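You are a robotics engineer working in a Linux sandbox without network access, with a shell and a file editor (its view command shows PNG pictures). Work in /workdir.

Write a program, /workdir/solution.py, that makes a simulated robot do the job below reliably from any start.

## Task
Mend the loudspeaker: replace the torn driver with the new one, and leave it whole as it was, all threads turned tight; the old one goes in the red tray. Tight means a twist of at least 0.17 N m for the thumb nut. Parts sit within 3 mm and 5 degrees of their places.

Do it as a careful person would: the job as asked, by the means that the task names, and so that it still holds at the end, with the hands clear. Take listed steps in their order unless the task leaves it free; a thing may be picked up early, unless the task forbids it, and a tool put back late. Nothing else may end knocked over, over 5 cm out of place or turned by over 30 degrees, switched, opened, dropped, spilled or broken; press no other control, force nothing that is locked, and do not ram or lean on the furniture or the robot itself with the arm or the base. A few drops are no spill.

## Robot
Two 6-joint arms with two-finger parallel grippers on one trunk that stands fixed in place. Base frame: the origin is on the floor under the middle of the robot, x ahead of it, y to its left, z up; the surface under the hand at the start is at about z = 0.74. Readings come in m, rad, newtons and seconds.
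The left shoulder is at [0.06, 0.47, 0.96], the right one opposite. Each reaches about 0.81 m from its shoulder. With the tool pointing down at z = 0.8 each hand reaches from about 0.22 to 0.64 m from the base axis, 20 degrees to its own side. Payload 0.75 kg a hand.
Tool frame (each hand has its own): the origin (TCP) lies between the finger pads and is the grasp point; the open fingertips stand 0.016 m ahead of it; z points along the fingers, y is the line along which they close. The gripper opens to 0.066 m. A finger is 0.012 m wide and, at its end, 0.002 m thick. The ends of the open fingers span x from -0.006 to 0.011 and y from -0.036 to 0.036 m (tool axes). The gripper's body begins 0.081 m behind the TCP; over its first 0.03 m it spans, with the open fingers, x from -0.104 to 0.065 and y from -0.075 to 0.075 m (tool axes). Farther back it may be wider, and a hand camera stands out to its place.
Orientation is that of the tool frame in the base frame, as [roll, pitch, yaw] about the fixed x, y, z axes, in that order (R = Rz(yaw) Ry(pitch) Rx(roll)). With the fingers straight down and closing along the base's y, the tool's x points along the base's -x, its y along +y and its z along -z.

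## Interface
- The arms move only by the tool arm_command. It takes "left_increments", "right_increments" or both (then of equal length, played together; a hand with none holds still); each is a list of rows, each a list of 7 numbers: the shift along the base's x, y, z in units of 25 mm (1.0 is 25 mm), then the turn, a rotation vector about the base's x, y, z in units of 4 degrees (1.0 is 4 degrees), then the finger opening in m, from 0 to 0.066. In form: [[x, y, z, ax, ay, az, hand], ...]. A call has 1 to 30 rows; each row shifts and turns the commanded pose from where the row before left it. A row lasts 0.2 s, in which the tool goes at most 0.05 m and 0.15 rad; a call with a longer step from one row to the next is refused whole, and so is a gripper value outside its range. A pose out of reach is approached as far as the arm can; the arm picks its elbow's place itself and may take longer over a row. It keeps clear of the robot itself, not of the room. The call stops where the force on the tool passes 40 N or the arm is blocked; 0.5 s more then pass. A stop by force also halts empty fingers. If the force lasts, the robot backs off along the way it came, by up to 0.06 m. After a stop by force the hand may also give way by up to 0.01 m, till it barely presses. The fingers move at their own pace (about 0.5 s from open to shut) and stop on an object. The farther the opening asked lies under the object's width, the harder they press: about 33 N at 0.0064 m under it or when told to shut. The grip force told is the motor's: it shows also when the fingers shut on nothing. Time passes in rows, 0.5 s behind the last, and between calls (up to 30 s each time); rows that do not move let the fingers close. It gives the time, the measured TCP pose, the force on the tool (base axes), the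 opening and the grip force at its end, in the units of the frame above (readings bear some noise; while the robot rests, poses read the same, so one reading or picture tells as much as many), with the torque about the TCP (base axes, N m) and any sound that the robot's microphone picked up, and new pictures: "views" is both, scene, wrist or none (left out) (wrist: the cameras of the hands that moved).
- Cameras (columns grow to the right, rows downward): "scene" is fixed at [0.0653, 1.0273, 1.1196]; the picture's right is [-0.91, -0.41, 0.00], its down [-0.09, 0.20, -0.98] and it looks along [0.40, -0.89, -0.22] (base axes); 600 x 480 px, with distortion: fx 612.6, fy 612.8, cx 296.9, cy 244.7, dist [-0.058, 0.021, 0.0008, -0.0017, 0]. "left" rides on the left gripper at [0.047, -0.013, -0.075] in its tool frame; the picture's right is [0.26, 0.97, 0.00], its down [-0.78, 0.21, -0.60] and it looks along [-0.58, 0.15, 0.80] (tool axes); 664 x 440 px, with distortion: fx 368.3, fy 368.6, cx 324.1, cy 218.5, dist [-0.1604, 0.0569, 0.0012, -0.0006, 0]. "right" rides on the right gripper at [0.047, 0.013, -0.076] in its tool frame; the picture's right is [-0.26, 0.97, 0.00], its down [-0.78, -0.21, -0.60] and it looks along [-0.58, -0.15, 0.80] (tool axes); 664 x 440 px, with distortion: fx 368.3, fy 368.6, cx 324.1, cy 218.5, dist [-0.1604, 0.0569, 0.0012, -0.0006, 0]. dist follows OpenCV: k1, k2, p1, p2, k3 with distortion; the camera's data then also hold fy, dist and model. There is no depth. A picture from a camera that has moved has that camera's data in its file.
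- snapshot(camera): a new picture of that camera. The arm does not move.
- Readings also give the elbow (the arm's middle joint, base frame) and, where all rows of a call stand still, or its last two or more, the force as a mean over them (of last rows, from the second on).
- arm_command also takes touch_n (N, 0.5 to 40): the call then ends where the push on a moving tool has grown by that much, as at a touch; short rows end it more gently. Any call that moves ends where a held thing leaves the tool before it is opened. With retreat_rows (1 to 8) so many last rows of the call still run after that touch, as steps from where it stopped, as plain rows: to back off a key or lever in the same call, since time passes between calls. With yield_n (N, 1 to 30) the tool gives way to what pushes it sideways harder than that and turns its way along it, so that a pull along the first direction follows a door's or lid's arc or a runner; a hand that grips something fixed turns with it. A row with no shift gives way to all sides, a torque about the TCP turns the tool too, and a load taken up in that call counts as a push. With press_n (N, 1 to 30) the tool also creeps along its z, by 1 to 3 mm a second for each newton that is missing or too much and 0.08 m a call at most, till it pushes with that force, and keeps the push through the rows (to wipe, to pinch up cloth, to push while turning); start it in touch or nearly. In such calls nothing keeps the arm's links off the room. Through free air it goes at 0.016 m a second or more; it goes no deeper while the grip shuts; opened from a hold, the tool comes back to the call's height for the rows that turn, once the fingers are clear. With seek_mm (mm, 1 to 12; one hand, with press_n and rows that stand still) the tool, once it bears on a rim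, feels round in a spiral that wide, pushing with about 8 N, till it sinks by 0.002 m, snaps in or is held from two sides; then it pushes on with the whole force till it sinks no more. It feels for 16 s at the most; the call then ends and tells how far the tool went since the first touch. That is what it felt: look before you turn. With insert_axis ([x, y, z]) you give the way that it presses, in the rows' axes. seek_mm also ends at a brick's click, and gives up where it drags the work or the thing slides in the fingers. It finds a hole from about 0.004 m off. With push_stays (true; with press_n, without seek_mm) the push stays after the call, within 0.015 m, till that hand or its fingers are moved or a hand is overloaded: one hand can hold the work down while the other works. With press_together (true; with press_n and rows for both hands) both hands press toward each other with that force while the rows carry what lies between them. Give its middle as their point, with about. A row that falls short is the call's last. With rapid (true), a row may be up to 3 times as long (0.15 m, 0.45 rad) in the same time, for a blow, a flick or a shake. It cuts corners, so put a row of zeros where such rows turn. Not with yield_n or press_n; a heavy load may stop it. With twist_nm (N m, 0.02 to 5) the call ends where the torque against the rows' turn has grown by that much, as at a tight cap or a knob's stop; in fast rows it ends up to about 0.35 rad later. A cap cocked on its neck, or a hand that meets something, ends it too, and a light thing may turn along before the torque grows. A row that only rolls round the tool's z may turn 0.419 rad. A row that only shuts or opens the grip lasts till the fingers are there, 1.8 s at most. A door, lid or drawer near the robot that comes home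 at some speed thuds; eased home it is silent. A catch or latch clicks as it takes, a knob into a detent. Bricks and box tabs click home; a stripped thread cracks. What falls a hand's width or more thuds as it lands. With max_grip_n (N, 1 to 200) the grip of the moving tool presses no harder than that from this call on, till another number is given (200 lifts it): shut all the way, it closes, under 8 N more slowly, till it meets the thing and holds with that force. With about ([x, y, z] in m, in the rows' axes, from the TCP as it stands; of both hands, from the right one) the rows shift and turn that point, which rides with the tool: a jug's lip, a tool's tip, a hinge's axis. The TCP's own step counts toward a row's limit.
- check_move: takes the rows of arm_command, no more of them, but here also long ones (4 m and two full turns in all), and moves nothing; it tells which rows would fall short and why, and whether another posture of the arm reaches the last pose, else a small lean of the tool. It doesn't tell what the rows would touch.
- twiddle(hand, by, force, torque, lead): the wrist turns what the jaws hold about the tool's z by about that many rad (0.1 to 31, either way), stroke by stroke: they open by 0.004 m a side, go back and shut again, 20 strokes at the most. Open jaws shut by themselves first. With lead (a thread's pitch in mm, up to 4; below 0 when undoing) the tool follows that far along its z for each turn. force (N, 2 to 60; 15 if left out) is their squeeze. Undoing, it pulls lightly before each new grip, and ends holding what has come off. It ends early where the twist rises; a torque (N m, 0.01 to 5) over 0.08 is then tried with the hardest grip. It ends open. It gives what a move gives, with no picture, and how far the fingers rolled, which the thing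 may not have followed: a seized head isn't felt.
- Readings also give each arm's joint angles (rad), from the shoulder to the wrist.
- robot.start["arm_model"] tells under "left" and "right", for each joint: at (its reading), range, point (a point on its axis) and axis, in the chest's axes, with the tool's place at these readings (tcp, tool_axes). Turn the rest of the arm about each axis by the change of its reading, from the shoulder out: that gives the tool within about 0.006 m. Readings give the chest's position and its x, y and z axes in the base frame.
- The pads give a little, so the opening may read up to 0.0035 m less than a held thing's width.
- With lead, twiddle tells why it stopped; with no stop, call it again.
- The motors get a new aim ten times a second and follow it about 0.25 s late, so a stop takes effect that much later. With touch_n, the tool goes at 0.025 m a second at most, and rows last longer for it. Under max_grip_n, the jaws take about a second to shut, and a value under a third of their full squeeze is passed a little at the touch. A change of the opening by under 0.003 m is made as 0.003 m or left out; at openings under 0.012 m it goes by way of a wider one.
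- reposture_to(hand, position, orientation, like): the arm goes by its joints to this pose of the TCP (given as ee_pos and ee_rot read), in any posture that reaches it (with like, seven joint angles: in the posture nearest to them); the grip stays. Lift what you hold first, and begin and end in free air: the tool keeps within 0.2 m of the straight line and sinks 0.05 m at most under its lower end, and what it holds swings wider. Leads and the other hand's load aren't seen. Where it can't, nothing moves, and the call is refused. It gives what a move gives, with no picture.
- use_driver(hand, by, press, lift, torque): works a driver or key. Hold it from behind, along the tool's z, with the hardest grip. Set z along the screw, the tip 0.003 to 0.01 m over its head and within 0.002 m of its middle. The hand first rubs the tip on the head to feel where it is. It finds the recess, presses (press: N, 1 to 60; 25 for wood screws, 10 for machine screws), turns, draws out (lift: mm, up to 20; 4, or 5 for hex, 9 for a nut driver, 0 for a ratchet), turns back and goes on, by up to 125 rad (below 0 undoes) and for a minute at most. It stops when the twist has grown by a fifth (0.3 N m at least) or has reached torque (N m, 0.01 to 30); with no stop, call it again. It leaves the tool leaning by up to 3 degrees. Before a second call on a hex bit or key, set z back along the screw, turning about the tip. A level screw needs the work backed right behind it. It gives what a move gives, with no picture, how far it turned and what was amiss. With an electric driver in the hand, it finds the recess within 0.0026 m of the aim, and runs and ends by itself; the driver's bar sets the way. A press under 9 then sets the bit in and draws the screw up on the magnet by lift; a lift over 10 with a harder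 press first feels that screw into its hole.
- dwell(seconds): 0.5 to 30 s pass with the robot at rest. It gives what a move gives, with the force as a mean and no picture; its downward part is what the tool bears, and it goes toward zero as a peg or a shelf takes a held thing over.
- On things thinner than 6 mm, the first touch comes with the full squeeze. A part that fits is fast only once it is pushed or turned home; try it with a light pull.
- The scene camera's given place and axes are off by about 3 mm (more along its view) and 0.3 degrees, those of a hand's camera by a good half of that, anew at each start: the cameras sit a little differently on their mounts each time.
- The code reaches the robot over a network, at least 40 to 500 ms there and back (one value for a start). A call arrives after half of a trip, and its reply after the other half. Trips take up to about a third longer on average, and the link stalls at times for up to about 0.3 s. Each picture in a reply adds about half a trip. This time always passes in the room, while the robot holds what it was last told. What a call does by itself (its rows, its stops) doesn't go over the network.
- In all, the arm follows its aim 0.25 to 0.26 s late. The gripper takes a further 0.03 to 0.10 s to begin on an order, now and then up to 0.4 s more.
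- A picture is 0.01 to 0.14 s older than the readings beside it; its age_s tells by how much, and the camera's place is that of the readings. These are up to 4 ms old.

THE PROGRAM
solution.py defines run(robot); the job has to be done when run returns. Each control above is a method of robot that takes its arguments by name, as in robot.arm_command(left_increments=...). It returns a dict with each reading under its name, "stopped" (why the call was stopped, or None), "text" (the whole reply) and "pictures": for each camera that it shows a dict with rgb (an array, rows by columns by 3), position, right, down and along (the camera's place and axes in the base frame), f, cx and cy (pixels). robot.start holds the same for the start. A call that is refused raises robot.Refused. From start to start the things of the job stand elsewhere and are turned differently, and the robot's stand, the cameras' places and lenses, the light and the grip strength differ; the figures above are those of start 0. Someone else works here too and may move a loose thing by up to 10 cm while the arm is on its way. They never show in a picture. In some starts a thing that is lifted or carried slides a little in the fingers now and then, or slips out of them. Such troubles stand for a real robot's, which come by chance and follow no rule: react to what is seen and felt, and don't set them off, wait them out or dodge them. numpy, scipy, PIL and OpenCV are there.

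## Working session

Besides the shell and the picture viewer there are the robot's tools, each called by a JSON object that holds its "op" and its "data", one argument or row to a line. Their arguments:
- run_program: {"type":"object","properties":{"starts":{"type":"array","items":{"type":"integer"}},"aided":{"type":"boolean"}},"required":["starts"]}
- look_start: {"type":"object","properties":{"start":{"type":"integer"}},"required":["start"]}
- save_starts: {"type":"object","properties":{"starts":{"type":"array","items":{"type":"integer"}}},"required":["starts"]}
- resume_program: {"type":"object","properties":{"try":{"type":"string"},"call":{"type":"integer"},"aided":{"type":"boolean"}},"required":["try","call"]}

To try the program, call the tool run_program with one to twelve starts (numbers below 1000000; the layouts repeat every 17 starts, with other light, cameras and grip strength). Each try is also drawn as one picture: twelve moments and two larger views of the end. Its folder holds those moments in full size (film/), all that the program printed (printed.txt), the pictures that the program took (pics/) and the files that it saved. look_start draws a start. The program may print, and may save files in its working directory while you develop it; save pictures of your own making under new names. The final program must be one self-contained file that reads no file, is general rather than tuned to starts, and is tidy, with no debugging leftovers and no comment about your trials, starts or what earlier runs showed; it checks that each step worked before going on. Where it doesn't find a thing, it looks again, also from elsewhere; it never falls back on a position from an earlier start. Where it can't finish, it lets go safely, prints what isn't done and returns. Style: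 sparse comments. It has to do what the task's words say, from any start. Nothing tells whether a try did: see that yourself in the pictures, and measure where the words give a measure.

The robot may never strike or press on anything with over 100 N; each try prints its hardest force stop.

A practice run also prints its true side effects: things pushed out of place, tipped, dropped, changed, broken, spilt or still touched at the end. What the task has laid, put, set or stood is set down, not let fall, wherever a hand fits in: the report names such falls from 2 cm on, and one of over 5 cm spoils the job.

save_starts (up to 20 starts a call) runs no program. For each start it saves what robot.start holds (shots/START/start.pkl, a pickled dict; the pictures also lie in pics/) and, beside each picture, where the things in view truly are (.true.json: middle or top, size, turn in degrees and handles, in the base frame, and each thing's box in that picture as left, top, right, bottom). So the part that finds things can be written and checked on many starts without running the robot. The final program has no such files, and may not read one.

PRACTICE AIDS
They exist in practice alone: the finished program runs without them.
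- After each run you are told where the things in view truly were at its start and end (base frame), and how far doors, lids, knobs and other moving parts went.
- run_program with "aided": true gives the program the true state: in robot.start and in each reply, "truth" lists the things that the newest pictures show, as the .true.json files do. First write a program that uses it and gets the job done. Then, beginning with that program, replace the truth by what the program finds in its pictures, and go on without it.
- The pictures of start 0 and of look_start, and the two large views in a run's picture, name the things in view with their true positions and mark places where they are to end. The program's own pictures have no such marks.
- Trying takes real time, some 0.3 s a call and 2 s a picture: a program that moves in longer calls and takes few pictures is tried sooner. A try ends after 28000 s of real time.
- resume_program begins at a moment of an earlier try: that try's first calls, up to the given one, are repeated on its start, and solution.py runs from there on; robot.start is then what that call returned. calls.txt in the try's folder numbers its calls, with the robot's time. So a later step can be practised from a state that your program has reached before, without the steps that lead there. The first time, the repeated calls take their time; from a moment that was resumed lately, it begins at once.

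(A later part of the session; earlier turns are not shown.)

```bash
cd /workdir && cat src/e_bench.py
```

```text
# ---------------------------------------------------------------- what is where

WORK_AREA = np.array([0.47, 0, 0.74])
FIXED = spread(1e-3, 1e-3, 1e-3, 1e-3)
SEATED = spread(0.2, 0.7, 0.6, 0.2)
THREADED = spread(0.3, 0.1, 0.15, 0.6)
RESTING = spread(0.4, 2, 1.5, 0.4)
ON_TABLE = spread(0.8, 3, 4.5, 2.5)
SLID = spread(6, 6, 5, 6)
GRIPPED = np.diag(np.r_[np.array([1.2, 5, 1.5]) * DEG, np.array([1.5, 0.5, 1.5]) * MM] ** 2)


class Part:
    """A loose part. Its pose is given in the frame of what carries it: "studs", "baffle", "table" or an arm."""

    def __init__(self, name, shape, seat=(0, 0, 0), hold=0, width=0, foot=0, holes=(0,), headings=None):
        self.name, self.shape = name, shape
        self.seat, self.hold, self.width = pose(np.array(seat) * MM), Z * hold * MM, width * MM
        self.foot, self.holes = foot * MM, np.outer(holes, Y) * MM
        self.round, self.headings = headings is None, np.array(headings or [0]) * DEG
        self.on, self.where = "studs", self.seat
        self.store = None
        self.share = self.sought = 0.0

    @property
    def held(self):
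        return isinstance(self.on, Arm)

    @property
    def seen(self):
        return self.share > 0.4 and self.sought > 15


class Bench:
    """Keeps track of the cabinet and the parts through the hands' cameras."""

    def __init__(self, robot):
        self.robot = robot
        self.calibration = Calibration()
        self.calibration.set_cabinet(WORK_AREA + Z * CABINET_HEIGHT * MM, 0)
        self.arms = [Arm(robot, side, self.calibration) for side in ("left", "right")]
        self.cabinet_shape = cabinet_shape()
        studs = {"left": STUD_Y, "right": -STUD_Y}
        nut, sleeve, driver = nut_shape(), sleeve_shape(), driver_shape()
        self.nuts = [Part(k + " nut", nut, (0, y, 31), 8, 25) for k, y in studs.items()]
        self.sleeves = [Part(k + " sleeve", sleeve, (0, y, 4), 12, 15) for k, y in studs.items()]
        ears = STUD_Y, -STUD_Y
        self.guard = Part("guard", guard_shape(), (0, 0, 26), 13, 31, 0, ears, [0])
        self.torn, self.new = (Part(k + " driver", driver, (0, 0, 0), 3, 20, DRIVER_FOOT, ears, headings)
                               for k, headings in (("torn", [0, 20, 30, 40, 50]), ("new", [10, 20, 30, 40])))
        self.tray = Part("red tray", tray_shape(), headings=[0])
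        self.new.on = self.tray.on = "lost"
        self.parts = self.nuts + self.sleeves + [self.guard, self.torn, self.new, self.tray]
        self.cabinet_seen = False

    @property
    def cabinet(self):
        return self.calibration.cabinet()

    @property
    def table_height(self):
        return self.cabinet[2, 3] - CABINET_HEIGHT * MM

    def place_of(self, part):
        if part.held:
            return part.on.tool() @ part.where
        return part.where if part.on in ("table", "lost") else self.cabinet @ part.where

    def jostled(self):
        self.calibration.loosen_cabinet(1.5 * MM, 1 * DEG)

    def look(self, arm, picture=None):
        """Takes a picture and corrects the calibration and the poses of all that it shows."""
        picture = picture or arm.picture()
        calibration = self.calibration
        expected = calibration.expect(lambda state: inv(arm.camera(state)) @ calibration.cabinet(state))
        fit = Fit()
        fit.add("camera", arm.camera(), FIXED)
        fit.add("cabinet", *expected[:2], self.cabinet_shape, on="camera")
        for part in self.parts:
            place, yaw = part.where[:3, 3], yaw_of(part.where)
            if part.on is arm:
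                moved = adjoint(inv(part.where) @ pose(PAD))
                fit.add(part.name, inv(arm.mount()) @ part.where, moved @ GRIPPED @ moved.T, part.shape, on="camera")
            elif part.on == "studs":
                fit.add(part.name, level([*part.seat[:2, 3], place[2]], yaw), THREADED if part in self.nuts else SEATED,
                        part.shape, on="cabinet")
            elif part.on == "baffle":
                fit.add(part.name, level([*place[:2], part.foot], yaw), RESTING, part.shape, on="cabinet")
            elif part.on == "table" and np.linalg.norm(place - arm.camera()[:3, 3]) < 0.33:
                fit.add(part.name, level(place, yaw), ON_TABLE, part.shape)
        fit.view(picture, "camera", fit.shapes)
        fit.solve()
        self.cabinet_seen = fit.support["cabinet"][0] > 25 and fit.share("cabinet") > 0.35
        if self.cabinet_seen:
            calibration.learn(expected, fit.between("camera", "cabinet"), fit.doubt("camera", "cabinet"))
        for part in self.parts:
            part.share = part.sought = 0.0
            if part.name in fit.poses:
                part.share, part.sought = fit.share(part.name), fit.support[part.name][1]
                if part.seen and part.on in ("studs", "baffle"):
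                    part.where = fit.between("cabinet", part.name)
                elif part.seen:
                    part.where = (arm.mount() if part.on is arm else arm.camera()) @ fit.between("camera", part.name)
        picture.camera = arm.camera()
        return picture

    def scene(self):
        return Picture(self.robot.snapshot(camera="scene")["pictures"]["scene"])

    def things(self, but=None):
        """The shapes and poses of all that is known, but one part."""
        return [(self.cabinet_shape, self.cabinet)] + [(part.shape, self.place_of(part)) for part in self.parts
                                                       if part is not but and part.on != "lost"]

    def seek(self, picture, part, where, doubt):
        """Looks for a part about a pose. Gives how sure that is, from 0 to 1, and the pose that fits."""
        fit = Fit()
        fit.add("camera", picture.camera, FIXED)
        for number, (shape, place) in enumerate(self.things(but=part)):
            fit.add(number, place, FIXED, shape)
        fit.add(part.name, where, doubt, part.shape)
        fit.view(picture, "camera", [part.name])
        fit.solve()
        found, sought = fit.support[part.name]
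        return found / (sought + 10), fit.poses[part.name]

    def put(self, part, on, where):
        """Notes what carries a part, and its pose in the base frame."""
        part.on, part.where = on, np.eye(4)
        part.where = inv(self.place_of(part)) @ where

    def find_cabinet(self, picture, near, reach):
        """Looks for the cabinet, with what stands on it, within that reach of a place. Tells whether it was found."""
        middle = pose(np.r_[near[:2], self.cabinet[2, 3]])
        found = [(-np.inf, 0, middle)]
        for rough in sweep(picture, self.cabinet_shape, middle, reach, np.arange(-40, 50, 10) * DEG, [], 3):
            for yaw in yaw_of(rough), wrap(yaw_of(rough) + np.pi / 2, np.pi):
                fit = Fit()
                fit.add("camera", picture.camera, FIXED)
                fit.add("cabinet", level(rough[:3, 3], yaw), spread(0.2, 4, 10, 2), self.cabinet_shape)
                for part in self.parts:
                    if part.on in ("studs", "baffle"):
                        fit.add(part.name, part.where, SEATED, part.shape, on="cabinet")
                fit.view(picture, "camera", fit.shapes)
                found.append((fit.solve(2), fit.share("cabinet"), fit.poses["cabinet"]))
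        _, share, where = max(found, key=lambda f: f[0])
        if share > 0.3:
            self.calibration.set_cabinet(np.r_[where[:2, 3], middle[2, 3]], yaw_of(where))
        return share > 0.3

    def find_tray(self, pictures):
        """Finds the tray by its colour, then by its edges in the first picture. Tells whether it is in a new place."""
        yaws, scores = match_rectangle(redness(pictures, self.table_height + 0.02), TRAY_SIZE)
        best = np.unravel_index(scores.argmax(), scores.shape)
        if scores[best] < 0.5:
            return False
        if self.tray.on == "table":
            near = np.linalg.norm(MAP - self.tray.where[:3, 3] * [1, 1, 0], axis=2) < 0.015
            if scores[:, near].max(initial=0) > scores[best] - 0.12:
                return False
        starts = [level(MAP[best[1:]] + Z * self.table_height, yaws[best[0]] + more) for more in (0, np.pi / 2)]
        sure, where = max((self.seek(pictures[0], self.tray, start, spread(0.3, 5, 12, 2)) for start in starts),
                          key=lambda f: f[0])
        self.put(self.tray, "table", where if sure > 0.35 else starts[0])
        return True

    def vacant(self, part, where, on):
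        """Tells whether a place is free of the other parts, for which the part might be mistaken."""
        others = [other for other in self.parts if other not in (part, self.tray) and other.on != "lost"]
        return all(np.linalg.norm((where - self.place_of(other))[:2, 3]) > 0.7 * max(part.shape.size, other.shape.size)
                   for other in others if other.shape is part.shape or on == other.on == "table")

    def spot(self, picture, part, near, reach):
        """Looks for an upright part on the studs, the baffle and the table. Tells whether it was found."""
        things, cabinet = self.things(but=part), self.cabinet
        planes = [("table", level([*near[:2], self.table_height + part.foot]), reach)]
        planes += [("baffle", cabinet, 0.085)] * part.round
        coarse, fine = (np.arange(0, 1 if part.round else 180, step) * DEG for step in (60, 5))
        found = [(*self.seek(picture, part, cabinet @ part.seat, spread(1, 2, 1.5, 3)), "studs")]
        for on, middle, reach in planes:
            for where in sweep(picture, part.shape, middle, reach, coarse, things, 3):
                out = apply(inv(cabinet), where[:3, 3])[:2]
                if (np.abs(out).max() < 0.085) == (on == "baffle") and np.linalg.norm(out) > 0.052:
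                    for turned in sweep(picture, part.shape, where, 0, fine, things, 1):
                        found.append((*self.seek(picture, part, turned, spread(0.5, 4, 4, 2)), on))
        for sure, where, on in sorted(found, key=lambda f: -f[0]):
            if sure > 0.45 and self.vacant(part, where, on):
                self.put(part, on, where)
                return True
        return False
```

```bash
cd /workdir && sed -n 1,330p src/f_job.py
```

```text
# ---------------------------------------------------------------- moving the parts

CLEAR = (STUD_TOP + 15) * MM
ABOVE_ALL = 0.08


class Handling(Bench):

    def __init__(self, robot):
        super().__init__(robot)
        self.working = None

    def nearer_arm(self, place):
        return min(self.arms, key=lambda arm: np.linalg.norm(place - arm.chain.shoulder) + 0.005 * arm.sign)

    def rise(self, arm):
        """Lifts a hand straight up, till it is above all on the cabinet."""
        height = self.cabinet[2, 3] + ABOVE_ALL - arm.tool()[2, 3]
        if height > 0.008:
            arm.move(arm.within_reach(shifted(arm.tool(), Z * height), 13 * MM), pace=0.015)

    def rest(self, arm):
        self.rise(arm)
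        arm.reposture(pose((0.27, 0.40 * arm.sign, 1.02), pointing(-0.3 * arm.sign)))

    def use(self, arm):
        """Gets the other hand out of the way."""
        if self.working is not arm:
            self.rest(self.arms[self.arms[0] is arm])
        self.working = arm

    def travel(self, arm, target, opening=None):
        """The reckoned command strays a little, so it is set anew before the arm stretches out."""
        arm.aim_known &= arm.chain.slack(arm.read) < arm.chain.slack(target) + 0.1
        arm.regain_aim()
        arm.move(target, opening, pace=0.035)

    def view(self, arm, place, distance):
        """A picture of a place from above, with that place clear of the fingers."""
        self.use(arm)
        self.rise(arm)
        point = apply(arm.mount(), unit(np.array([0, -0.25, 1])) * distance)
        lean = min(arm.lean_for(place, point, 0.04), 40 * DEG)
        target = holding(place, pointing(arm.chain.azimuth(place), lean), point)
        target[2, 3] = max(target[2, 3], self.cabinet[2, 3] + ABOVE_ALL)
        self.travel(arm, arm.within_reach(target, 0.03), OPEN)
        return self.look(arm)

    def views_round(self, near):
        """Places on the table round a point, each with a picture of it."""
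        for x, y in (0, 0), (-0.1, 0), (0, -0.17), (0, 0.17), (0.12, 0), (0, -0.35), (0, 0.35):
            place = np.array([near[0] + x, near[1] + y, self.table_height])
            yield place, self.view(self.nearer_arm(place), place, 0.3)

    def search(self, part):
        """Looks for a part round its last place, from one side after the other."""
        self.put(part, "lost", self.place_of(part))
        near = np.r_[part.where[:2, 3], self.cabinet[2, 3]]
        if np.linalg.norm(near - self.cabinet[:3, 3]) < 0.12:
            if self.spot(self.view(self.nearer_arm(near), near, 0.17), part, near, 0.16):
                return
        if not any(self.spot(picture, part, place, 0.16) for place, picture in self.views_round(near)):
            raise Trouble(f"the {part.name} is not to be found")

    def search_cabinet(self):
        if not any(self.find_cabinet(picture, place, 0.13) for place, picture in self.views_round(self.cabinet[:3, 3])):
            raise Trouble("the loudspeaker is not to be found")

    def search_tray(self):
        pictures, views = [self.scene()], self.views_round(self.cabinet[:3, 3])
        self.find_tray(pictures)
        while self.tray.on == "lost":
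            _, picture = next(views, (None, None))
            if picture is None:
                raise Trouble("the red tray is not to be found")
            pictures.insert(0, picture)
            self.find_tray(pictures)

    # ------------------------------------------------------------ choosing a grasp

    def route(self, part, where, on):
        """The poses by which a part leaves that place."""
        above = shifted(where, Z * (self.cabinet[2, 3] + CLEAR - where[2, 3]))
        if part.foot and on == "studs":
            return [above, shifted(above, self.cabinet[:3, :3] @ [-0.035, 0, part.foot])]
        return [shifted(above, Z * part.foot)]

    def clearance(self, part, tool, opening):
        points = apply(tool, hand_points(opening))
        return min(shape.gap(apply(inv(where), points)) for shape, where in self.things(but=part))

    def best_end(self, arm, part, grasp, where, on, yaws):
        """The cost and the pose of the best of the ways in which a part may be turned at one end of a carry."""
        options = []
        for yaw in yaws:
            turned = where @ level((0, 0, 0), yaw)
            tools = [p @ grasp for p in [turned, *self.route(part, turned, on)]]
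            slack = min(map(arm.chain.slack, tools)) / MM
            if slack > 7:
                off = wrap(heading_of(tools[0]) - arm.chain.azimuth(where[:3, 3]))
                load = max(arm.chain.load(tool, part.foot > 0) for tool in tools)
                bend = min(map(arm.chain.bend, np.linspace(*tools[:2], 4))) / DEG
                strain = 0.3 * max(35 - slack, 0) + 5 * max(15 - slack, 0) + 400 * max(load - EASY_LOAD, 0)
                options.append((3 * off ** 2 + strain + 0.1 * max(28 - bend, 0) ** 2, turned))
        best = np.inf, None
        for cost, turned in sorted(options, key=lambda option: option[0]):
            if cost < best[0]:
                gap = self.clearance(part, turned @ grasp, part.width + 0.012)
                cost += 8 * max(6 - gap / MM, 0) if gap > -MM else np.inf
                best = min(best, (cost, turned), key=lambda option: option[0])
        return best

    def best_goal(self, arm, part, grasp, goal, on):
        step = 180 if on == "studs" and not part.round else 15
        return self.best_end(arm, part, grasp, goal, on, np.arange(0, 360, step) * DEG)

    def choose_grasp(self, arm, part, goal, on):
        """The cost of the best carry with that arm, the tool's pose on the part, and the part's yaw at first."""
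        place = self.place_of(part)
        source = level(place[:3, 3], yaw_of(place))
        yaws = np.arange(0, 360, 15 if part.round else 180) * DEG
        best = np.inf, None, None
        for lean in range(0, 54, 2):
            for heading in part.headings * -arm.sign if lean < best[0] else []:
                grasp = holding(part.hold, pointing(heading, lean * DEG))
                cost, turned = self.best_end(arm, part, grasp, source, part.on, yaws)
                cost += lean + (10 * abs(heading) if on == "studs" else 0)
                if cost < best[0]:
                    cost += self.best_goal(arm, part, grasp, goal, on)[0]
                    best = min(best, (cost, grasp, yaw_of(turned)), key=lambda option: option[0])
        return best

    # ------------------------------------------------------------ picking and placing

    def upright(self, part, yaw):
        """Where the part stands, counted as turned by about that yaw."""
        place = self.place_of(part)
        return level(place[:3, 3], yaw if part.round else yaw + wrap(yaw_of(place) - yaw, np.pi))

    def watch(self, arm, part):
        picture = self.look(arm)
        if part.on is not arm:
            if not part.seen:
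                raise Trouble(f"the {part.name} is not where it should be")
        elif not arm.holds(part):
            raise Trouble(f"the {part.name} has left the fingers")
        elif part.share < 0.5:
            sure, where = self.seek(picture, part, self.place_of(part), SLID)
            if sure > max(part.share + 0.1, 0.4):
                self.put(part, arm, where)

    def seize(self, arm, part, grasp, yaw):
        above = self.route(part, self.upright(part, yaw), part.on)[0]
        self.travel(arm, above @ grasp, part.width + 0.016)
        if above[2, 3] - self.place_of(part)[2, 3] > 0.07:
            self.look(arm)
            self.travel(arm, shifted(self.upright(part, yaw) @ grasp, Z * 0.035))
        self.watch(arm, part)
        target = self.upright(part, yaw) @ grasp
        arm.settle(shifted(target, Z * (arm.tool()[2, 3] - target[2, 3])), PAD, (2, 2, 2, 2, 2, 10), tries=3)
        arm.opening = part.width + 0.012
        if not arm.sink(target, short=1.5 * MM) and arm.miss(target)[0][2] < -5 * MM:
            raise Trouble(f"the fingers were held up above the {part.name}")
        arm.settle(target, PAD, (1.5, 1.5, 1.5, 1.3, 1.3, 2.5), tries=4)
        arm.grip(0.0)
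        if not arm.holds(part):
            raise Trouble(f"the fingers missed the {part.name}")

    def pick(self, arm, part, grasp, yaw):
        self.seize(arm, part, grasp, yaw)
        on, source = part.on, self.upright(part, yaw)
        if on == "table" and part.store is None:
            part.store = source
        self.put(part, arm, source)
        part.where[1, 3] -= apply(part.where, part.hold)[1]
        arm.laden = part.foot > 0
        self.lift(arm, part, source, on)

    def lift(self, arm, part, source, on):
        above, *onward = self.route(part, source, on)
        for _ in range(5):
            if on == "studs":
                arm.climb(self.tool_for(part, above), part.where[:3, 3])
                self.jostled()
            else:
                arm.move(self.tool_for(part, above), pace=0.02)
            self.watch(arm, part)
            if apply(self.place_of(part), part.holes)[:, 2].min() > above[2, 3] - 6 * MM:
                break
        else:
            raise Trouble(f"the {part.name} would not come free")
        for where in onward:
            arm.move(self.tool_for(part, where))

    def bring(self, arm, part, goal, on):
        for where in self.route(part, goal, on)[::-1]:
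            self.travel(arm, self.tool_for(part, where))
        self.watch(arm, part)

    def tool_for(self, part, where):
        """The tool's pose that puts the held part there. The turn of a round part about its axis doesn't count."""
        target = where @ inv(part.where)
        if part.round:
            target = where @ level((0, 0, 0), yaw_of(where) - heading_of(target)) @ inv(part.where)
        return target

    def let_go(self, arm, part, on):
        self.put(part, on, self.place_of(part))
        arm.laden = False
        arm.grip(part.width + 0.012)
        self.jostled()

    def withdraw(self, arm, part):
        height = self.cabinet[2, 3] + CLEAR - self.place_of(part)[2, 3]
        arm.move(shifted(arm.tool(), Z * (0.04 if height > 0.07 else height)), pace=0.012)
        self.watch(arm, part)
        self.rise(arm)

    def set_down(self, part, on, place, yaw):
        arm, goal = part.on, level(place[:3, 3], yaw)
        if on == "table":
            self.travel(arm, shifted(self.tool_for(part, goal), Z * 0.02))
        short = 0.6 * MM if on == "baffle" else -12 * MM
        if arm.sink(self.tool_for(part, goal), part.where[:3, 3], short) and on == "table":
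            raise Trouble(f"there is nothing under the {part.name}")
        self.let_go(arm, part, on)
        self.withdraw(arm, part)

    def height_of(self, part):
        """How high the highest of the part's holes is above the baffle."""
        return apply(inv(self.cabinet) @ self.place_of(part), part.holes)[:, 2].max()

    def slip_on(self, part, yaw, end):
        """Puts a held part over the studs, lowers it to that height and lets go."""
        arm = part.on

        def at(height):
            return self.tool_for(part, level(apply(self.cabinet, np.r_[part.seat[:2, 3], height]), yaw))

        def entered():
            return self.height_of(part) < (STUD_TOP - 2.5) * MM

        turns = (1.5, 1.5, 5) if part.round else (1, 1, 0.4)
        for _ in range(6):
            point = part.where[:3, 3]
            arm.settle(at(CLEAR), point, (*turns, 2, 2, 5), tries=3)
            arm.sink(at(STUD_TOP * MM), point, 6 * MM, (*turns, 1.2, 1.2, 1.5))
            self.watch(arm, part)
            point = part.where[:3, 3]
            over = shifted(at(STUD_TOP * MM), arm.rise()[1] * 4 * MM)
            for _ in range(6):
                if entered() or arm.settle(over, point, (*turns, 0.7, 0.7, 3), tries=1):
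                    break
            for depth in 4 * MM, 8 * MM:
                free = arm.sink(at(STUD_TOP * MM), point, -depth, (*turns, 0.9, 0.9, 1.5))
                self.jostled()
                self.watch(arm, part)
                if entered() or not free:
                    break
            if entered():
                break
            arm.climb(at(CLEAR), part.where[:3, 3])
            self.watch(arm, part)
        else:
            raise Trouble(f"the {part.name} would not go over the studs")
        arm.sink(at(end), part.where[:3, 3], 0.6 * MM, None)
        self.let_go(arm, part, "studs")

    def best_carry(self, part, goal, on, arms=None):
        nearer = self.nearer_arm((self.place_of(part) + goal)[:3, 3] / 2)
        options = [(*self.choose_grasp(arm, part, goal, on), arm) for arm in arms or self.arms]
        return min(options, key=lambda option: option[0] + 3 * (option[3] is not nearer))

    def fetch(self, part, on, place, arms=None):
        """Brings a part above a place, which a function gives in the base frame. Gives its yaw there."""
        if not part.held:
            cost, grasp, yaw, arm = self.best_carry(part, place(), on, arms)
            if cost == np.inf:
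                raise Trouble(f"the {part.name} is out of reach")
            self.use(arm)
            self.pick(arm, part, grasp, yaw)
        goal = self.best_goal(part.on, part, self.tool_for(part, np.eye(4)), place(), on)[1]
        if goal is None:
            raise Trouble(f"the {part.name} cannot be brought to its place")
        self.bring(part.on, part, goal, on)
        return yaw_of(goal)


# ---------------------------------------------------------------- the job

THREAD, PITCH = 6.3 * MM, 1 * MM
TIGHT = 0.31
ATTEMPTS = 8
HARD_CARRY = 100
AROUND_NUT, NUT_GRIP = 36 * MM, 11 * MM
ON_AXIS = np.array([0, 0, 11]) * MM
SPOTS = np.array([(-52, 67), (-70, 28), (38, 70), (69, 38)]) * MM


class Job(Handling):

    def nut_arm(self, nut):
        return self.nearer_arm((self.cabinet @ nut.seat)[:3, 3])

    def turns_from_seat(self, nut):
        return (nut.where[2, 3] - nut.seat[2, 3]) / PITCH

    def turned(self, nut, by):
        nut.where[2, 3] = np.clip(nut.where[2, 3] - by / (2 * np.pi) * PITCH, nut.seat[2, 3], nut.seat[2, 3] + THREAD)
        self.jostled()

    def on_nut(self, arm, nut, above=0.0):
        """The tool's pose round a nut, in the middle of a stroke."""
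        centre = apply(self.cabinet, nut.seat[:3, 3]) + Z * (NUT_GRIP + 0.25 * PITCH * self.turns_from_seat(nut))
        heading, lean = arm.chain.azimuth(centre), arm.lean_for(centre, ON_AXIS, 20 * MM)
        if lean > 25 * DEG:
            raise Trouble(f"the {nut.name} is out of reach")
        outward = np.interp(lean, [0, 12 * DEG], [0.5 * MM, 1.6 * MM]) - 0.4 * above
        return holding(centre + turn(Z * heading) @ [outward, 0, above], pointing(heading, lean), ON_AXIS)

    def swing(self, arm, nut):
        """How far the wrist may roll either way: the pads of a leaning hand turn askew as it rolls."""
        lean = np.arccos(-self.on_nut(arm, nut)[2, 2].clip(-1, 1))
        return np.arcsin(min(5 * DEG / (lean + 1e-6), 0.86))

    def reach_nut(self, arm, nut):
        self.use(arm)
        if np.linalg.norm(arm.miss(self.on_nut(arm, nut))[0]) > 0.012:
```

```bash
cd /workdir && sed -n 330,607p src/f_job.py
```

```text
        if np.linalg.norm(arm.miss(self.on_nut(arm, nut))[0]) > 0.012:
            self.travel(arm, self.on_nut(arm, nut, 0.05), 0.04)
            self.watch(arm, nut)
            self.travel(arm, self.on_nut(arm, nut, 0.018))
            self.watch(arm, nut)
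            arm.move(self.on_nut(arm, nut), pace=0.01)
            self.watch(arm, nut)

    def wind_to(self, arm, nut, angle):
        """Centres the open fingers on a nut, with the wrist rolled to that angle."""
        target = self.on_nut(arm, nut)
        if np.linalg.norm(arm.miss(target, ON_AXIS)[0][:2]) > 7 * MM:
            raise Trouble(f"the fingers are off the {nut.name}")
        arm.regain_aim()
        if abs(angle - arm.q[5]) > 0.1:
            arm.rows(arm.rolled(angle - arm.q[5], arm.eased()))
        target = target @ level((0, 0, 0), yaw_of(inv(target) @ arm.tool()))
        limits = np.array([3, 3, 5, 1.4, 1.4, 2.6 + 0.25 * self.turns_from_seat(nut)])
        for leeway in 1, 1.2, 1.4, 1.4:
            if leeway > 1 or np.linalg.norm(arm.miss(target)[1]) > 2.5 * DEG:
                arm.move(target, pace=0.01)
            if arm.settle(target, ON_AXIS, limits * leeway, tries=3):
                return
        raise Trouble(f"the fingers would not settle round the {nut.name}")

    def spin(self, arm, nut, by):
        """Turns a nut toward that angle, clockwise, by as many strokes as fit in one call. Gives the turns made."""
        swing = self.swing(arm, nut)
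        half = np.clip(by / 2, -swing, swing)
        self.wind_to(arm, nut, -half)
        start = arm.eased(high=-arm.miss(self.on_nut(arm, nut), ON_AXIS)[0][2])
        there = arm.rolled(2 * half, start)
        aims = [start] * 2 + there + there[-1:] + arm.rolled(-2 * half, there[-1])
        shut = 0.0 if by < 0 and self.turns_from_seat(nut) < 0.4 else nut.width - 4 * MM
        openings = [AROUND_NUT] + [shut] * (1 + len(there)) + [AROUND_NUT] * (1 + len(there))
        count = min(30 // len(aims), round(by / half / 2))
        arm.rows(aims * count, openings * count)
        self.turned(nut, 2 * half * count)
        self.watch(arm, nut)
        return abs(half) * count / np.pi

    def undo(self, nut):
        arm = self.nut_arm(nut)
        self.reach_nut(arm, nut)
        near_top = 0.0
        for _ in range(50):
            high = self.turns_from_seat(nut) > 4.7
            near_top += high * self.spin(arm, nut, -2 * np.pi)
            if high and near_top > 2.3:
                self.wind_to(arm, nut, 0)
                return self.rise(arm)
        raise Trouble(f"the {nut.name} would not come off")

    def tighten(self, arm, nut):
        """One slow stroke, feeling the twist at each step. Tells whether the full twist was reached."""
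        swing = self.swing(arm, nut)
        self.wind_to(arm, nut, -swing)
        arm.grip(0.0)
        twists, tight = [0.08] * 5, False
        while not tight and arm.holds(nut) and arm.q[5] < swing + np.interp(twists[-1], [0.08, 0.2], [0, 0.3]):
            step = np.interp(twists[-1], [0.06, 0.1, TIGHT - 0.03, TIGHT + 0.03], [0.25, 0.16, 0.06, 0.01])
            arm.rows(arm.rolled(step, arm.aim))
            twists.append(arm.torque[2])
            tight = np.mean(twists[-2:]) > TIGHT or np.mean(twists[-5:]) > TIGHT - 0.05
        arm.grip(AROUND_NUT)
        self.turned(nut, arm.q[5] + swing)
        self.watch(arm, nut)
        return tight

    def do_up(self, nut):
        arm = self.nut_arm(nut)
        self.reach_nut(arm, nut)
        for _ in range(50):
            left = self.turns_from_seat(nut) - 0.45
            if left > 0.1:
                self.spin(arm, nut, left * 2 * np.pi)
            elif self.tighten(arm, nut) and self.turns_from_seat(nut) < 0.8:
                return self.rise(arm)
        raise Trouble(f"the {nut.name} would not turn tight")

    # ------------------------------------------------------------ the steps

    def survey(self):
        start = self.robot.start
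        scene = Picture(start["pictures"]["scene"])
        unsure = [arm for arm in self.arms if not arm.calibrate_mount(start)]
        if self.find_cabinet(scene, self.cabinet[:3, 3], 0.25):
            pictures = [self.look(arm, arm.picture(start)) for arm in self.arms]
        else:
            self.search_cabinet()
            pictures = [self.look(self.working)]
        self.find_tray(pictures + [scene])
        if not any(self.spot(p, self.new, p.camera[:3, 3] + 0.15 * X, 0.3) for p in pictures[::-1]):
            self.put(self.new, "lost", self.cabinet)
        for arm in unsure:
            self.rest(arm)
            arm.calibrate_mount(self.robot.snapshot(camera=arm.side))
        self.inspect_cabinet()

    def inspect_cabinet(self):
        """The cabinet is square: only a close view tells surely which way its studs stand."""
        middle = self.cabinet[:3, 3]
        if not self.find_cabinet(self.view(self.nearer_arm(middle), middle, 0.22), middle, 0.02):
            self.search_cabinet()
        self.look(self.working)

    def park(self, part):
        """Stands a nut or a sleeve on the baffle, in the first free spot on its hand's side."""
        arm = part.on if part.held else self.nearer_arm(self.place_of(part)[:3, 3])
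        others = [other.where[:3, 3] for other in self.parts if other.on == "baffle"]
        spots = [np.array([x, y * side, 0]) for side in (arm.sign, -arm.sign) for x, y in SPOTS]
        spot = pose(next(s for s in spots if all(np.linalg.norm(s - other) > 0.035 for other in others)))
        yaw = self.fetch(part, "baffle", lambda: self.cabinet @ spot, [arm])
        self.set_down(part, "baffle", self.cabinet @ spot, yaw)

    def put_aside(self, part, arms=None):
        """Stands a part at its store, its place on the table."""
        self.set_down(part, "table", part.store, self.fetch(part, "table", lambda: part.store, arms))

    def bare_spot(self, arm, part, places, cost):
        """Views places on the table till a spot shows at which the cost, a function of the free room, is finite."""
        away = np.abs(MAP - self.cabinet[:3, 3])
        row = (away[..., 0] < 0.1) & (away[..., 1] < 0.6)
        pictures = []
        for x, y in places:
            pictures.append(self.view(arm, np.array([x, y, self.table_height]), 0.38))
            costs = cost(free_room(pictures, self.table_height, row))
            if costs.min() < np.inf:
                return pose(MAP.reshape(-1, 3)[costs.argmin()] + Z * (self.table_height + part.foot))

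    def spot_aside(self, arm, part):
        middle, out = self.cabinet[:3, 3], arm.chain.distances(MAP)
        near = np.where((out > 0.24) & (out < 0.5), 0.2 * np.abs(MAP - middle).sum(2), np.inf)
        places = [(middle[0] - 0.03, middle[1] + aside * arm.sign) for aside in (0.48, 0.3, 0.62)]
        return self.bare_spot(arm, part, places, lambda room: np.where(room > 0.095, near - room.clip(0, 0.13), np.inf))

    def spot_between(self, arm, part):
        far = np.maximum(*(each.chain.distances(MAP) for each in self.arms))
        beside = np.linalg.norm((np.abs(apply(inv(self.cabinet), MAP)[..., :2]) - CABINET_HALF).clip(0), axis=2)
        cost = np.where((far < 0.65) & (beside > 0.08), far - 0.5 * beside, np.inf)
        places = [(self.cabinet[0, 3] - 0.1, y * arm.sign) for y in (0.05, -0.05, 0.15)]
        return self.bare_spot(arm, part, places, lambda room: np.where(room > 0.04, cost - 0.5 * room, np.inf))

    def take_off_nut(self, nut):
        if nut.on == "studs":
            self.undo(nut)
        if nut.on != "baffle":
            self.park(nut)

    def take_off_sleeve(self, sleeve):
        if sleeve.on != "baffle":
            self.park(sleeve)

    def take_off_guard(self, guard):
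        first = self.nearer_arm(self.cabinet[:3, 3] - 0.02 * Y)
        for arm in sorted(self.arms, key=lambda arm: arm is not first):
            if guard.store is None:
                guard.store = self.spot_aside(arm, guard)
        if guard.store is None:
            raise Trouble("there is no room on the table for the guard")
        if guard.on != "table":
            self.put_aside(guard, [self.nearer_arm(guard.store[:3, 3])])

    def tray_place(self):
        return pose(np.r_[self.tray.where[:2, 3], self.table_height + TRAY_FLOOR + self.torn.foot])

    def hand_over(self, torn):
        """Where no arm can bear the torn driver all the way, one stands it on the table for the other."""
        self.search_tray()
        if torn.held or self.best_carry(torn, self.tray_place(), "table")[0] > HARD_CARRY:
            if torn.store is None:
                torn.store = self.spot_between(self.nearer_arm(self.tray.where[:3, 3]), torn)
            if torn.store is not None:
                self.put_aside(torn)

    def in_tray(self, part):
        place = apply(inv(self.tray.where), self.place_of(part)[:3, 3])
        return part.on == "table" and (np.abs(place[:2]) < TRAY_SIZE / 2 - 0.045).all()

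    def discard(self, torn):
        if not self.in_tray(torn):
            yaw = self.fetch(torn, "table", self.tray_place)
            if self.find_tray([self.scene()]):
                yaw = self.fetch(torn, "table", self.tray_place)
            self.set_down(torn, "table", self.tray_place(), yaw)
            self.find_tray([self.scene()])
        if not self.in_tray(torn):
            raise Trouble("the torn driver is not in the tray")

    def seated(self, part):
        return part.on == "studs" and np.linalg.norm(part.where[:3, 3] - part.seat[:3, 3]) < 2.5 * MM

    def put_on(self, part):
        if part.on == "lost":
            self.search(part)
        if not self.seated(part):
            self.slip_on(part, self.fetch(part, "studs", lambda: self.cabinet @ part.seat), part.seat[2, 3])
            self.withdraw(self.working, part)
        if not self.seated(part):
            raise Trouble(f"the {part.name} is not seated")

    def screw_on(self, nut):
        if nut.on != "studs":
            start = shifted(nut.seat, Z * THREAD)
            self.slip_on(nut, self.fetch(nut, "studs", lambda: self.cabinet @ start), start[2, 3])
        self.do_up(nut)

    def recover(self, part):
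        """Gets the hand clear and finds out where the part has got to."""
        arm, place = self.working, self.place_of(part)
        if part.on is arm and arm.holds(part):
            over_seat = np.linalg.norm((place - self.cabinet @ part.seat)[:2, 3]) < 0.015
            return self.lift(arm, part, level(place[:3, 3], yaw_of(place)), "studs" if over_seat else "table")
        self.put(part, "lost", place)
        arm.laden = False
        arm.grip(part.width + 0.012)
        self.rise(arm)
        self.look(arm)
        if not self.cabinet_seen and np.linalg.norm(place[:3, 3] - self.cabinet[:3, 3]) < 0.15:
            self.search_cabinet()
            self.look(self.working)
        self.search(part)

    def insist(self, step, part):
        for attempt in range(ATTEMPTS):
            try:
                if attempt:
                    self.recover(part)
                return step(part)
            except (Trouble, np.linalg.LinAlgError) as trouble:
                if attempt == ATTEMPTS - 1:
                    raise
                print(f"Trying again, as {trouble}")

    def empty_hand(self, part):
        """Sets a held part down: in its usual place if that can be done, else right where it is."""
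        arm = part.on
        with suppress(Trouble):
            self.recover(part)
            (self.park if part.round else self.discard if part is self.torn else self.put_aside)(part)
        if part.held:
            with suppress(Trouble):
                arm.rows([shifted(arm.aim, -0.25 * Z)], touch_n=10)
            self.let_go(arm, part, "lost")

    def stand_clear(self):
        for part in self.parts:
            with suppress(Trouble):
                if part.held:
                    self.empty_hand(part)
        for arm in self.arms:
            for _ in range(3):
                with suppress(Trouble):
                    self.rest(arm)
                    break

    def steps(self):
        plan = [("take off", self.take_off_nut, self.nuts), ("take off", self.take_off_guard, [self.guard]),
                ("take off", self.take_off_sleeve, self.sleeves), ("reach", self.hand_over, [self.torn]),
                ("discard", self.discard, [self.torn]),
                ("put on", self.put_on, [self.new, *self.sleeves[::-1], self.guard]),
                ("screw on", self.screw_on, self.nuts[::-1])]
        return [(f"{words} the {part.name}", step, part) for words, step, parts in plan for part in parts]


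def run(robot):
    job = Job(robot)
    left = job.steps()
    try:
        job.survey()
        while left:
            job.insist(*left[0][1:])
            left.pop(0)
        print("The loudspeaker is mended and the torn driver is in the red tray.")
    except Exception as trouble:
        print(f"Stopped, as {trouble}. Not done: {', '.join(words for words, _, _ in left)}.")
    if job.working:
        job.stand_clear()
```

```bash
cd /workdir && cat t43.py && python3 t43.py 2>&1 | tail -30; cat harness.py; cat v/sol_drop.py; cat t45.py
```

```text
import glob,re
for f in sorted(glob.glob('runs/*/log.txt')):
    L=open(f,errors='ignore').read().split('\n'); step=''; prev=None
    for i,l in enumerate(L):
        if l.startswith('====='): step=l[6:]
        m=re.match(r'\s+#(\d+) t\d+ \w+ (\w) n(\d+) d\[([^\]]*)\].*-> \[([^\]]*)\].* w([\d.]+)',l)
        if m:
            z=float(m.group(5).split()[2])
            if 'held thing left' in l and float(m.group(6))<5 and float(m.group(4).split()[2])>10:
                nxt=next((x for x in L[i:i+200] if x.startswith('RECOVER')),'')
                print(f.split('/')[1],'#'+m.group(1),step,'n',m.group(3),'dz',m.group(4).split()[2],'rose %.0f'%(z-prev),re.search(r'row \d+',l).group(0),'|',nxt[:40])
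            prev=z
013_start0 #47  n 9 dz 74.9 rose 44 row 7 | 
014_start0 #47  n 9 dz 74.4 rose 42 row 7 | 
034_start13 #324 10 screw_on right nut n 5 dz 75.6 rose 59 row 5 | RECOVER right nut baffle [ 0.07 -0.09 -0
034_start3 #388 9 put_on guard n 11 dz 180.5 rose 168 row 11 | RECOVER guard table [ 0.00  0.13 -0.46 |
034_start6 #211 6 put_on new driver n 11 dz 183.7 rose 114 row 7 | RECOVER new driver table [-0.24 -0.11 16
038_start6 #369 10 put_on guard n 11 dz 176.9 rose 66 row 5 | RECOVER guard table [-0.10  0.05 -134.82
041_start35 #296 7 put_on new driver n 18 dz 180.3 rose 160 row 16 | RECOVER new driver table [-0.37  0.24 15
041_start35 #312 7 put_on new driver n 11 dz 183.5 rose 100 row 7 | RECOVER new driver table [-0.30  0.12 14
043_start30 #59 0 take_off_nut left nut n 5 dz 34.2 rose 22 row 5 | RECOVER left nut lost [ 0.01  0.01 -52.8
043_start41 #234 7 put_on new driver n 11 dz 178.3 rose 74 row 5 | RECOVER new driver table [ 0.13 -0.09 -6
043_start45 #366 11 screw_on right nut n 5 dz 68. rose 58 row 5 | RECOVER right nut baffle [ 0.17 -0.20 -0
044_start58 #279 7 put_on new driver n 11 dz 176.8 rose 72 row 5 | RECOVER new driver table [-0.13 -0.01 12
044_start58 #443 10 put_on guard n 11 dz 172.5 rose 121 row 8 | RECOVER guard table [ 0.18 -0.06 120.48 
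import sys, pickle, time, os, traceback
sys.path.insert(0,'/workdir')
import lib
from viz import *
LOG=open('log.txt','w')
def say(*a): print(*a,file=LOG,flush=True)
def both(*a): say('PRINT',*a); print(*a)
lib.print=both
class Rec:
    """records the replies; pictures go to PNG"""
    def __init__(s,robot): s.r=robot; s.start=robot.start; s.Refused=robot.Refused; s.n=0; s.wall={}; s.t0=time.time(); s.f=open('rec.pkl','wb'); s.dump('start',{},robot.start); s.truth=robot.start.get('truth',[]); s.known={}
    def dump(s,name,k,r):
        r=dict(r); r['pictures']={c:dict(p,rgb=cv2.imencode('.png',p['rgb'])[1]) for c,p in r.get('pictures',{}).items()}
        pickle.dump((name,k,r),s.f); s.f.flush()
    def __getattr__(s,name):
        def call(**k):
            t0=time.time(); r=getattr(s.r,name)(**k); s.wall[name]=s.wall.get(name,0)+time.time()-t0; s.n+=1; s.dump(name,k,r); s.last=r
            if r.get('truth'): s.truth=r['truth']
            h=k.get('hand') or next((x[:-11] for x in k if x.endswith('_increments')),None)
            if h and name!='check_move':
                opt={a:b for a,b in k.items() if not a.endswith('increments') and a not in('views','hand','position','orientation','like')}
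                rows=np.array(k.get(h+'_increments',[[0]*7])); d=rows.sum(0)
                extra=[l for l in r['text'].split('\n') if not l.startswith(('time_s','left_','right_','chest','left joints','right joints','truth'))]
                say(f"  #{s.n} t{r['time_s']:.0f} {name[:4]} {h[0]} n{len(rows)} d{(d[:3]*25).round(1)} r{np.linalg.norm(d[3:6])*4:.0f} {opt or ''} -> {(np.array(r[h+'_ee_pos'])*1000).round(1)} F{np.round(r.get(h+'_mean force',r[h+'_ft_force']),1)} T{r[h+'_ft_torque']} w{r[h+'_gripper_width']*1000:.1f} g{r[h+'_grasp_force']:.0f}",*extra)
            return r
        return call
    def show(s,*names):
        for t in s.truth:
            if 'centre' in t and any(n in t['name'] for n in names): say('     TRUTH',t['name'],t['centre'],t['yaw'],t['tilt'])
def hook(rec):
    os.makedirs('ov',exist_ok=True); old=lib.Bench.look; solve=lib.Fit.solve; last=[None]
    def keep(self,*a): last[0]=self; return solve(self,*a)
    lib.Fit.solve=keep
    def look(self,arm,*a,**k):
        c0=inv(arm.camera())@self.cabinet; t=time.time()
        p=old(self,arm,*a,**k); f=last[0]
        cv2.imwrite(f'ov/{rec.n:04d}.jpg',overlay(f,scale=1.5))
        say(f'  look #{rec.n} {arm.side[0]} {time.time()-t:.1f}s cab {f.share("cabinet"):.2f}/{f.support["cabinet"][1]:.0f} jump',f6(inv(c0)@inv(arm.camera())@self.cabinet),' '.join(f'{p.name[0]}{p.name.split()[-1][0]}:{p.share:.2f}/{p.sought:.0f}' for p in self.parts if p.sought>0),*[f'turns {self.turns_from_seat(p):.2f}' for p in self.nuts if p.on=='studs' and p.sought>100],*[f'\n      held {p.name} '+f6(p.where@pose(axes=DOWN))+' in cab '+f6(inv(self.cabinet)@self.place_of(p)) for p in self.parts if p.on is arm])
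        return p
    lib.Bench.look=look
    oldk=lib.Bench.seek
    def seek(self,picture,part,where,doubt):
        r=oldk(self,picture,part,where,doubt); say(f'    seek #{rec.n}',part.name,'%.2f'%r[0],f6(r[1]),'moved',f6(inv(where)@r[1])); return r
    lib.Bench.seek=seek
    oldg=lib.Job.choose_grasp
    def choose(self,arm,part,*a):
        t=time.time(); c,g,y=oldg(self,arm,part,*a)
        if g is not None:
            s=level(self.place_of(part)[:3,3],y)
            say(f'--- grasp {part.name} {arm.side} cost {c:.0f} lean {tilt_of(g@pose(axes=DOWN))/DEG:.0f} rel {heading_of(g)/DEG:.0f} heading {heading_of(s@g)/DEG:.0f} gap',round(self.clearance(part,s@g,part.width+.012)/MM,1),'slack %.0f load %.2f'%(arm.chain.slack(s@g)/MM,arm.chain.load(s@g,part.foot>0)),f'{time.time()-t:.1f}s')
        return c,g,y
    lib.Job.choose_grasp=choose
    olds=lib.Arm.sink
    def sink(self,target,point=PAD,*a,**k):
        say('    sink from',(self.miss(target,point)[0]/MM).round(1)); r=olds(self,target,point,*a,**k); say('    sink',r,(self.miss(target,point)[0]/MM).round(1)); return r
    lib.Arm.sink=sink
    oldm=lib.Arm.move
    def move(self,target,*a,**k):
        q0=self.q; oldm(self,target,*a,**k); s,r=self.miss(target); A=turn(Z*self.chain.azimuth(target[:3,3]))
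        say('      miss',(s@A/MM).round(1),(r@A/DEG).round(1),'dq',((self.q-q0)*1000).round(),'lag',((self.chain.solve(self.aim,self.q)-self.q)*1000).round(),'slack %.0f load %.2f'%(self.chain.slack(self.read)/MM,self.chain.load(self.read,self.laden)))
    lib.Arm.move=move
    oldc=lib.Arm.correct
    def correct(self,target,point,limits):
        q0=self.q; a0=self.chain.solve(self.aim,q0); e0=self.errors(target,point,[1]*6)[0]; oldc(self,target,point,limits); e=self.errors(target,point,[1]*6)[0]; a=self.chain.solve(self.aim,q0)
        say('      corr',e0.round(1),'>',e.round(1),'cmd',((a-a0)*1000).round(),'got',((self.q-q0)*1000).round(),'lag',((a-self.q)*1000).round())
    lib.Arm.correct=correct
    oldt=lib.Job.spin
    def spin(self,arm,nut,by):
        t=self.turns_from_seat(nut); c=self.cabinet; r=oldt(self,arm,nut,by); say('    spin %.2f -> %.2f miss'%(t,self.turns_from_seat(nut)),(arm.miss(self.on_nut(arm,nut),ON_AXIS*Z)[0]@turn(Z*arm.chain.azimuth(arm.read[:3,3]))/MM).round(1),'lean %.1f slack %.0f swing %.2f cab'%(np.arccos(-arm.tool()[2,2])/DEG,arm.chain.slack(arm.read)/MM,self.swing(arm,nut)),(six_of(inv(c)@self.cabinet)[[3,4,2]]/[MM,MM,DEG]).round(1)); return r
    lib.Job.spin=spin
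    oldr=lib.Job.recover
    def recover(self,part):
        try: oldr(self,part)
        finally: say('RECOVER',part.name,part.on if isinstance(part.on,str) else 'held',f6(self.place_of(part))); rec.show('cab',part.name.split()[-1])
    lib.Job.recover=recover
def checkpoint(rec,b,name):
    for o in [b]+b.arms: o.robot=None
    pickle.dump((rec.n,b),open(f'ck_{name}.pkl','wb'))
    for o in [b]+b.arms: o.robot=rec
    say(f'=== CHECKPOINT {name} at call {rec.n}, wall {time.time()-rec.t0:.0f}',{k:round(v) for k,v in rec.wall.items()})
def resume(robot,path):
    rec=Rec(robot); hook(rec); rec.n,b=pickle.load(open('/workdir/runs/'+path,'rb'))
    for o in [b]+b.arms: o.robot=rec
    for a in b.arms:
        if a.side+'_ee_pos' in robot.start: assert np.abs(a.read[:3,3]-robot.start[a.side+'_ee_pos']).max()<.004,('wrong call; want',rec.n)
    import types; new=Job(types.SimpleNamespace(start=pickle.load(open('/workdir/shots/0/start.pkl','rb')))); b.cabinet_shape=new.cabinet_shape
    for p,q in zip(b.parts,new.parts):
        for k,v in vars(q).items():
            if k not in vars(p) or k in('shape','hold','width','foot','holes','headings'): setattr(p,k,v)
    for a,c in zip(b.arms,new.arms): a.chain.upper,a.chain.fore=c.chain.upper,c.chain.fore
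    for k,v in vars(new).items():
        if k not in vars(b): setattr(b,k,v)
    return rec,b
def begin(robot):
    rec=Rec(robot); hook(rec); b=Job(rec); b.survey(); rec.show('cab','new','tray')
    for p in b.new,b.tray: say('  found',p.name,p.on,f6(p.where))
    return rec,b
def go(rec,b,first=0,last=99):
    for i,(_,step,part) in list(enumerate(b.steps()))[first:last+1]:
        say('=====',i,step.__name__,part.name)
        try: b.insist(step,part)
        except Trouble as t: both('TROUBLE in',i,step.__name__,part.name,t); rec.show('nut','cab','sleeve','guard','driver'); b.stand_clear(); return
        except Exception: both('CRASH',traceback.format_exc()); return
        rec.show('cab',part.name.split()[-1],*['tray']*(part is b.torn)); checkpoint(rec,b,str(i))
    b.stand_clear()
    both('DONE')
def resume_any(robot,pattern):
    import glob
    def off(p):
        n,b=pickle.load(open(p,'rb'))
        return max(np.abs(a.read[:3,3]-robot.start[a.side+'_ee_pos']).max() for a in b.arms)+abs(max(a.reply['time_s'] for a in b.arms)-robot.start['time_s'])*1e-4
    best=min(glob.glob('/workdir/runs/'+pattern),key=off); say('resume',best)
    return resume(robot,best[len('/workdir/runs/'):])
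def inject(rec,b,chance,seed=None):
    """practice only: opens the fingers at a random moment of a carry"""
    rng=np.random.default_rng(seed if seed is not None else int(abs(rec.start['left_ee_pos'][0]+rec.start['right_ee_rot'][1])*1e7)%100000)
    st={'left':None,'done':set()}; ol=lib.Job.lift; oc=lib.Arm.call; os_=lib.Job.fetch
    def lift(self,arm,part,source,on):
        key=(part.name,on)
        if key not in st['done']:
            st['done'].add(key)
            if rng.random()<chance(part,on):
                top=self.route(part,source,on)[0][2,3]-source[2,3]
                st.update(left=rng.uniform(0.015,top+0.015 if rng.random()<.7 else top+.06),part=part,on=on); st['d']=st['left']
        return ol(self,arm,part,source,on)
    def call(self,control,**k):
        if st['left'] is not None and control=='arm_command' and st['part'].on is self:
            rows=np.array(k[self.side+'_increments']); d=np.cumsum(np.linalg.norm(rows[:,:3],axis=1)*.025*(np.arange(len(rows))>0))
            hit=np.flatnonzero(d>st['left'])
            if len(hit):
                i=hit[0]; rows=np.vstack([rows,np.zeros((2,7))])[:i+2]; rows[i:,6]=st['part'].width+.008; st['left']=None
                z0=b.place_of(st['part'])[2,3]; k[self.side+'_increments']=rows.tolist(); oc(self,control,**k); self.lose_aim(); self.opening=rows[-1,6]
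                self.take(rec.dwell(seconds=1.5)); T=[]
                for c in self.side,'scene': T+=rec.snapshot(camera=c).get('truth',[])
                word=st['part'].name.split()[-1]; seen=set()
                for t in T:
                    if 'centre' in t and word in t['name'] and tuple(t['centre']) not in seen:
                        seen.add(tuple(t['centre'])); p=apply(inv(b.cabinet),np.array(t['centre']))
                        say('DROP',st['part'].name,'from',st['on'],'at %.0f'%(st['d']/MM),'call',rec.n,'|',t['name'],(p/MM).round(),'tilt',t['tilt'])
                checkpoint(rec,b,'drop%d'%rec.n)
                raise Trouble('a practice drop')
            st['left']-=d[-1]
        return oc(self,control,**k)
    def fetch(self,*a):
        try: return os_(self,*a)
        finally: st['left']=None
    lib.Job.lift,lib.Arm.call,lib.Job.fetch=lift,call,fetch
import sys; sys.path.insert(0,'/workdir')
from harness import *
def run(robot):
    lib.ATTEMPTS=3
    rec,b=begin(robot)
    inject(rec,b,lambda part,on: 0.35 if part in b.nuts and on=='studs' else 0.6)
    go(rec,b)
import glob,re,sys,numpy as np
for f in sorted(sum([glob.glob(f'runs/{p}*/log.txt') for p in sys.argv[1:]],[])):
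    L=open(f,errors='ignore').read().split('\n'); ev={}
    for i,l in enumerate(L):
        m=re.match(r'DROP (.*) from (\w+) at (\d+) call (\d+) \| (.*) \[([^\]]*)\] tilt (\d+)',l)
        if m:
            rec=next((x for x in L[i:] if x.startswith('RECOVER')),'')
            ev.setdefault((m.group(4),m.group(1),m.group(2),m.group(3),rec.split('[')[0].split()[-1]),[]).append((m.group(5),' '.join(m.group(6).replace('.','').split()),m.group(7)))
    for k,v in ev.items():
        v=[x for x in v if 'driver' not in x[0] or x[0]==k[1]]
        print(f.split('/')[1][9:],*k,'|',*[f'[{x[1]}]t{x[2]}' for x in v])
```

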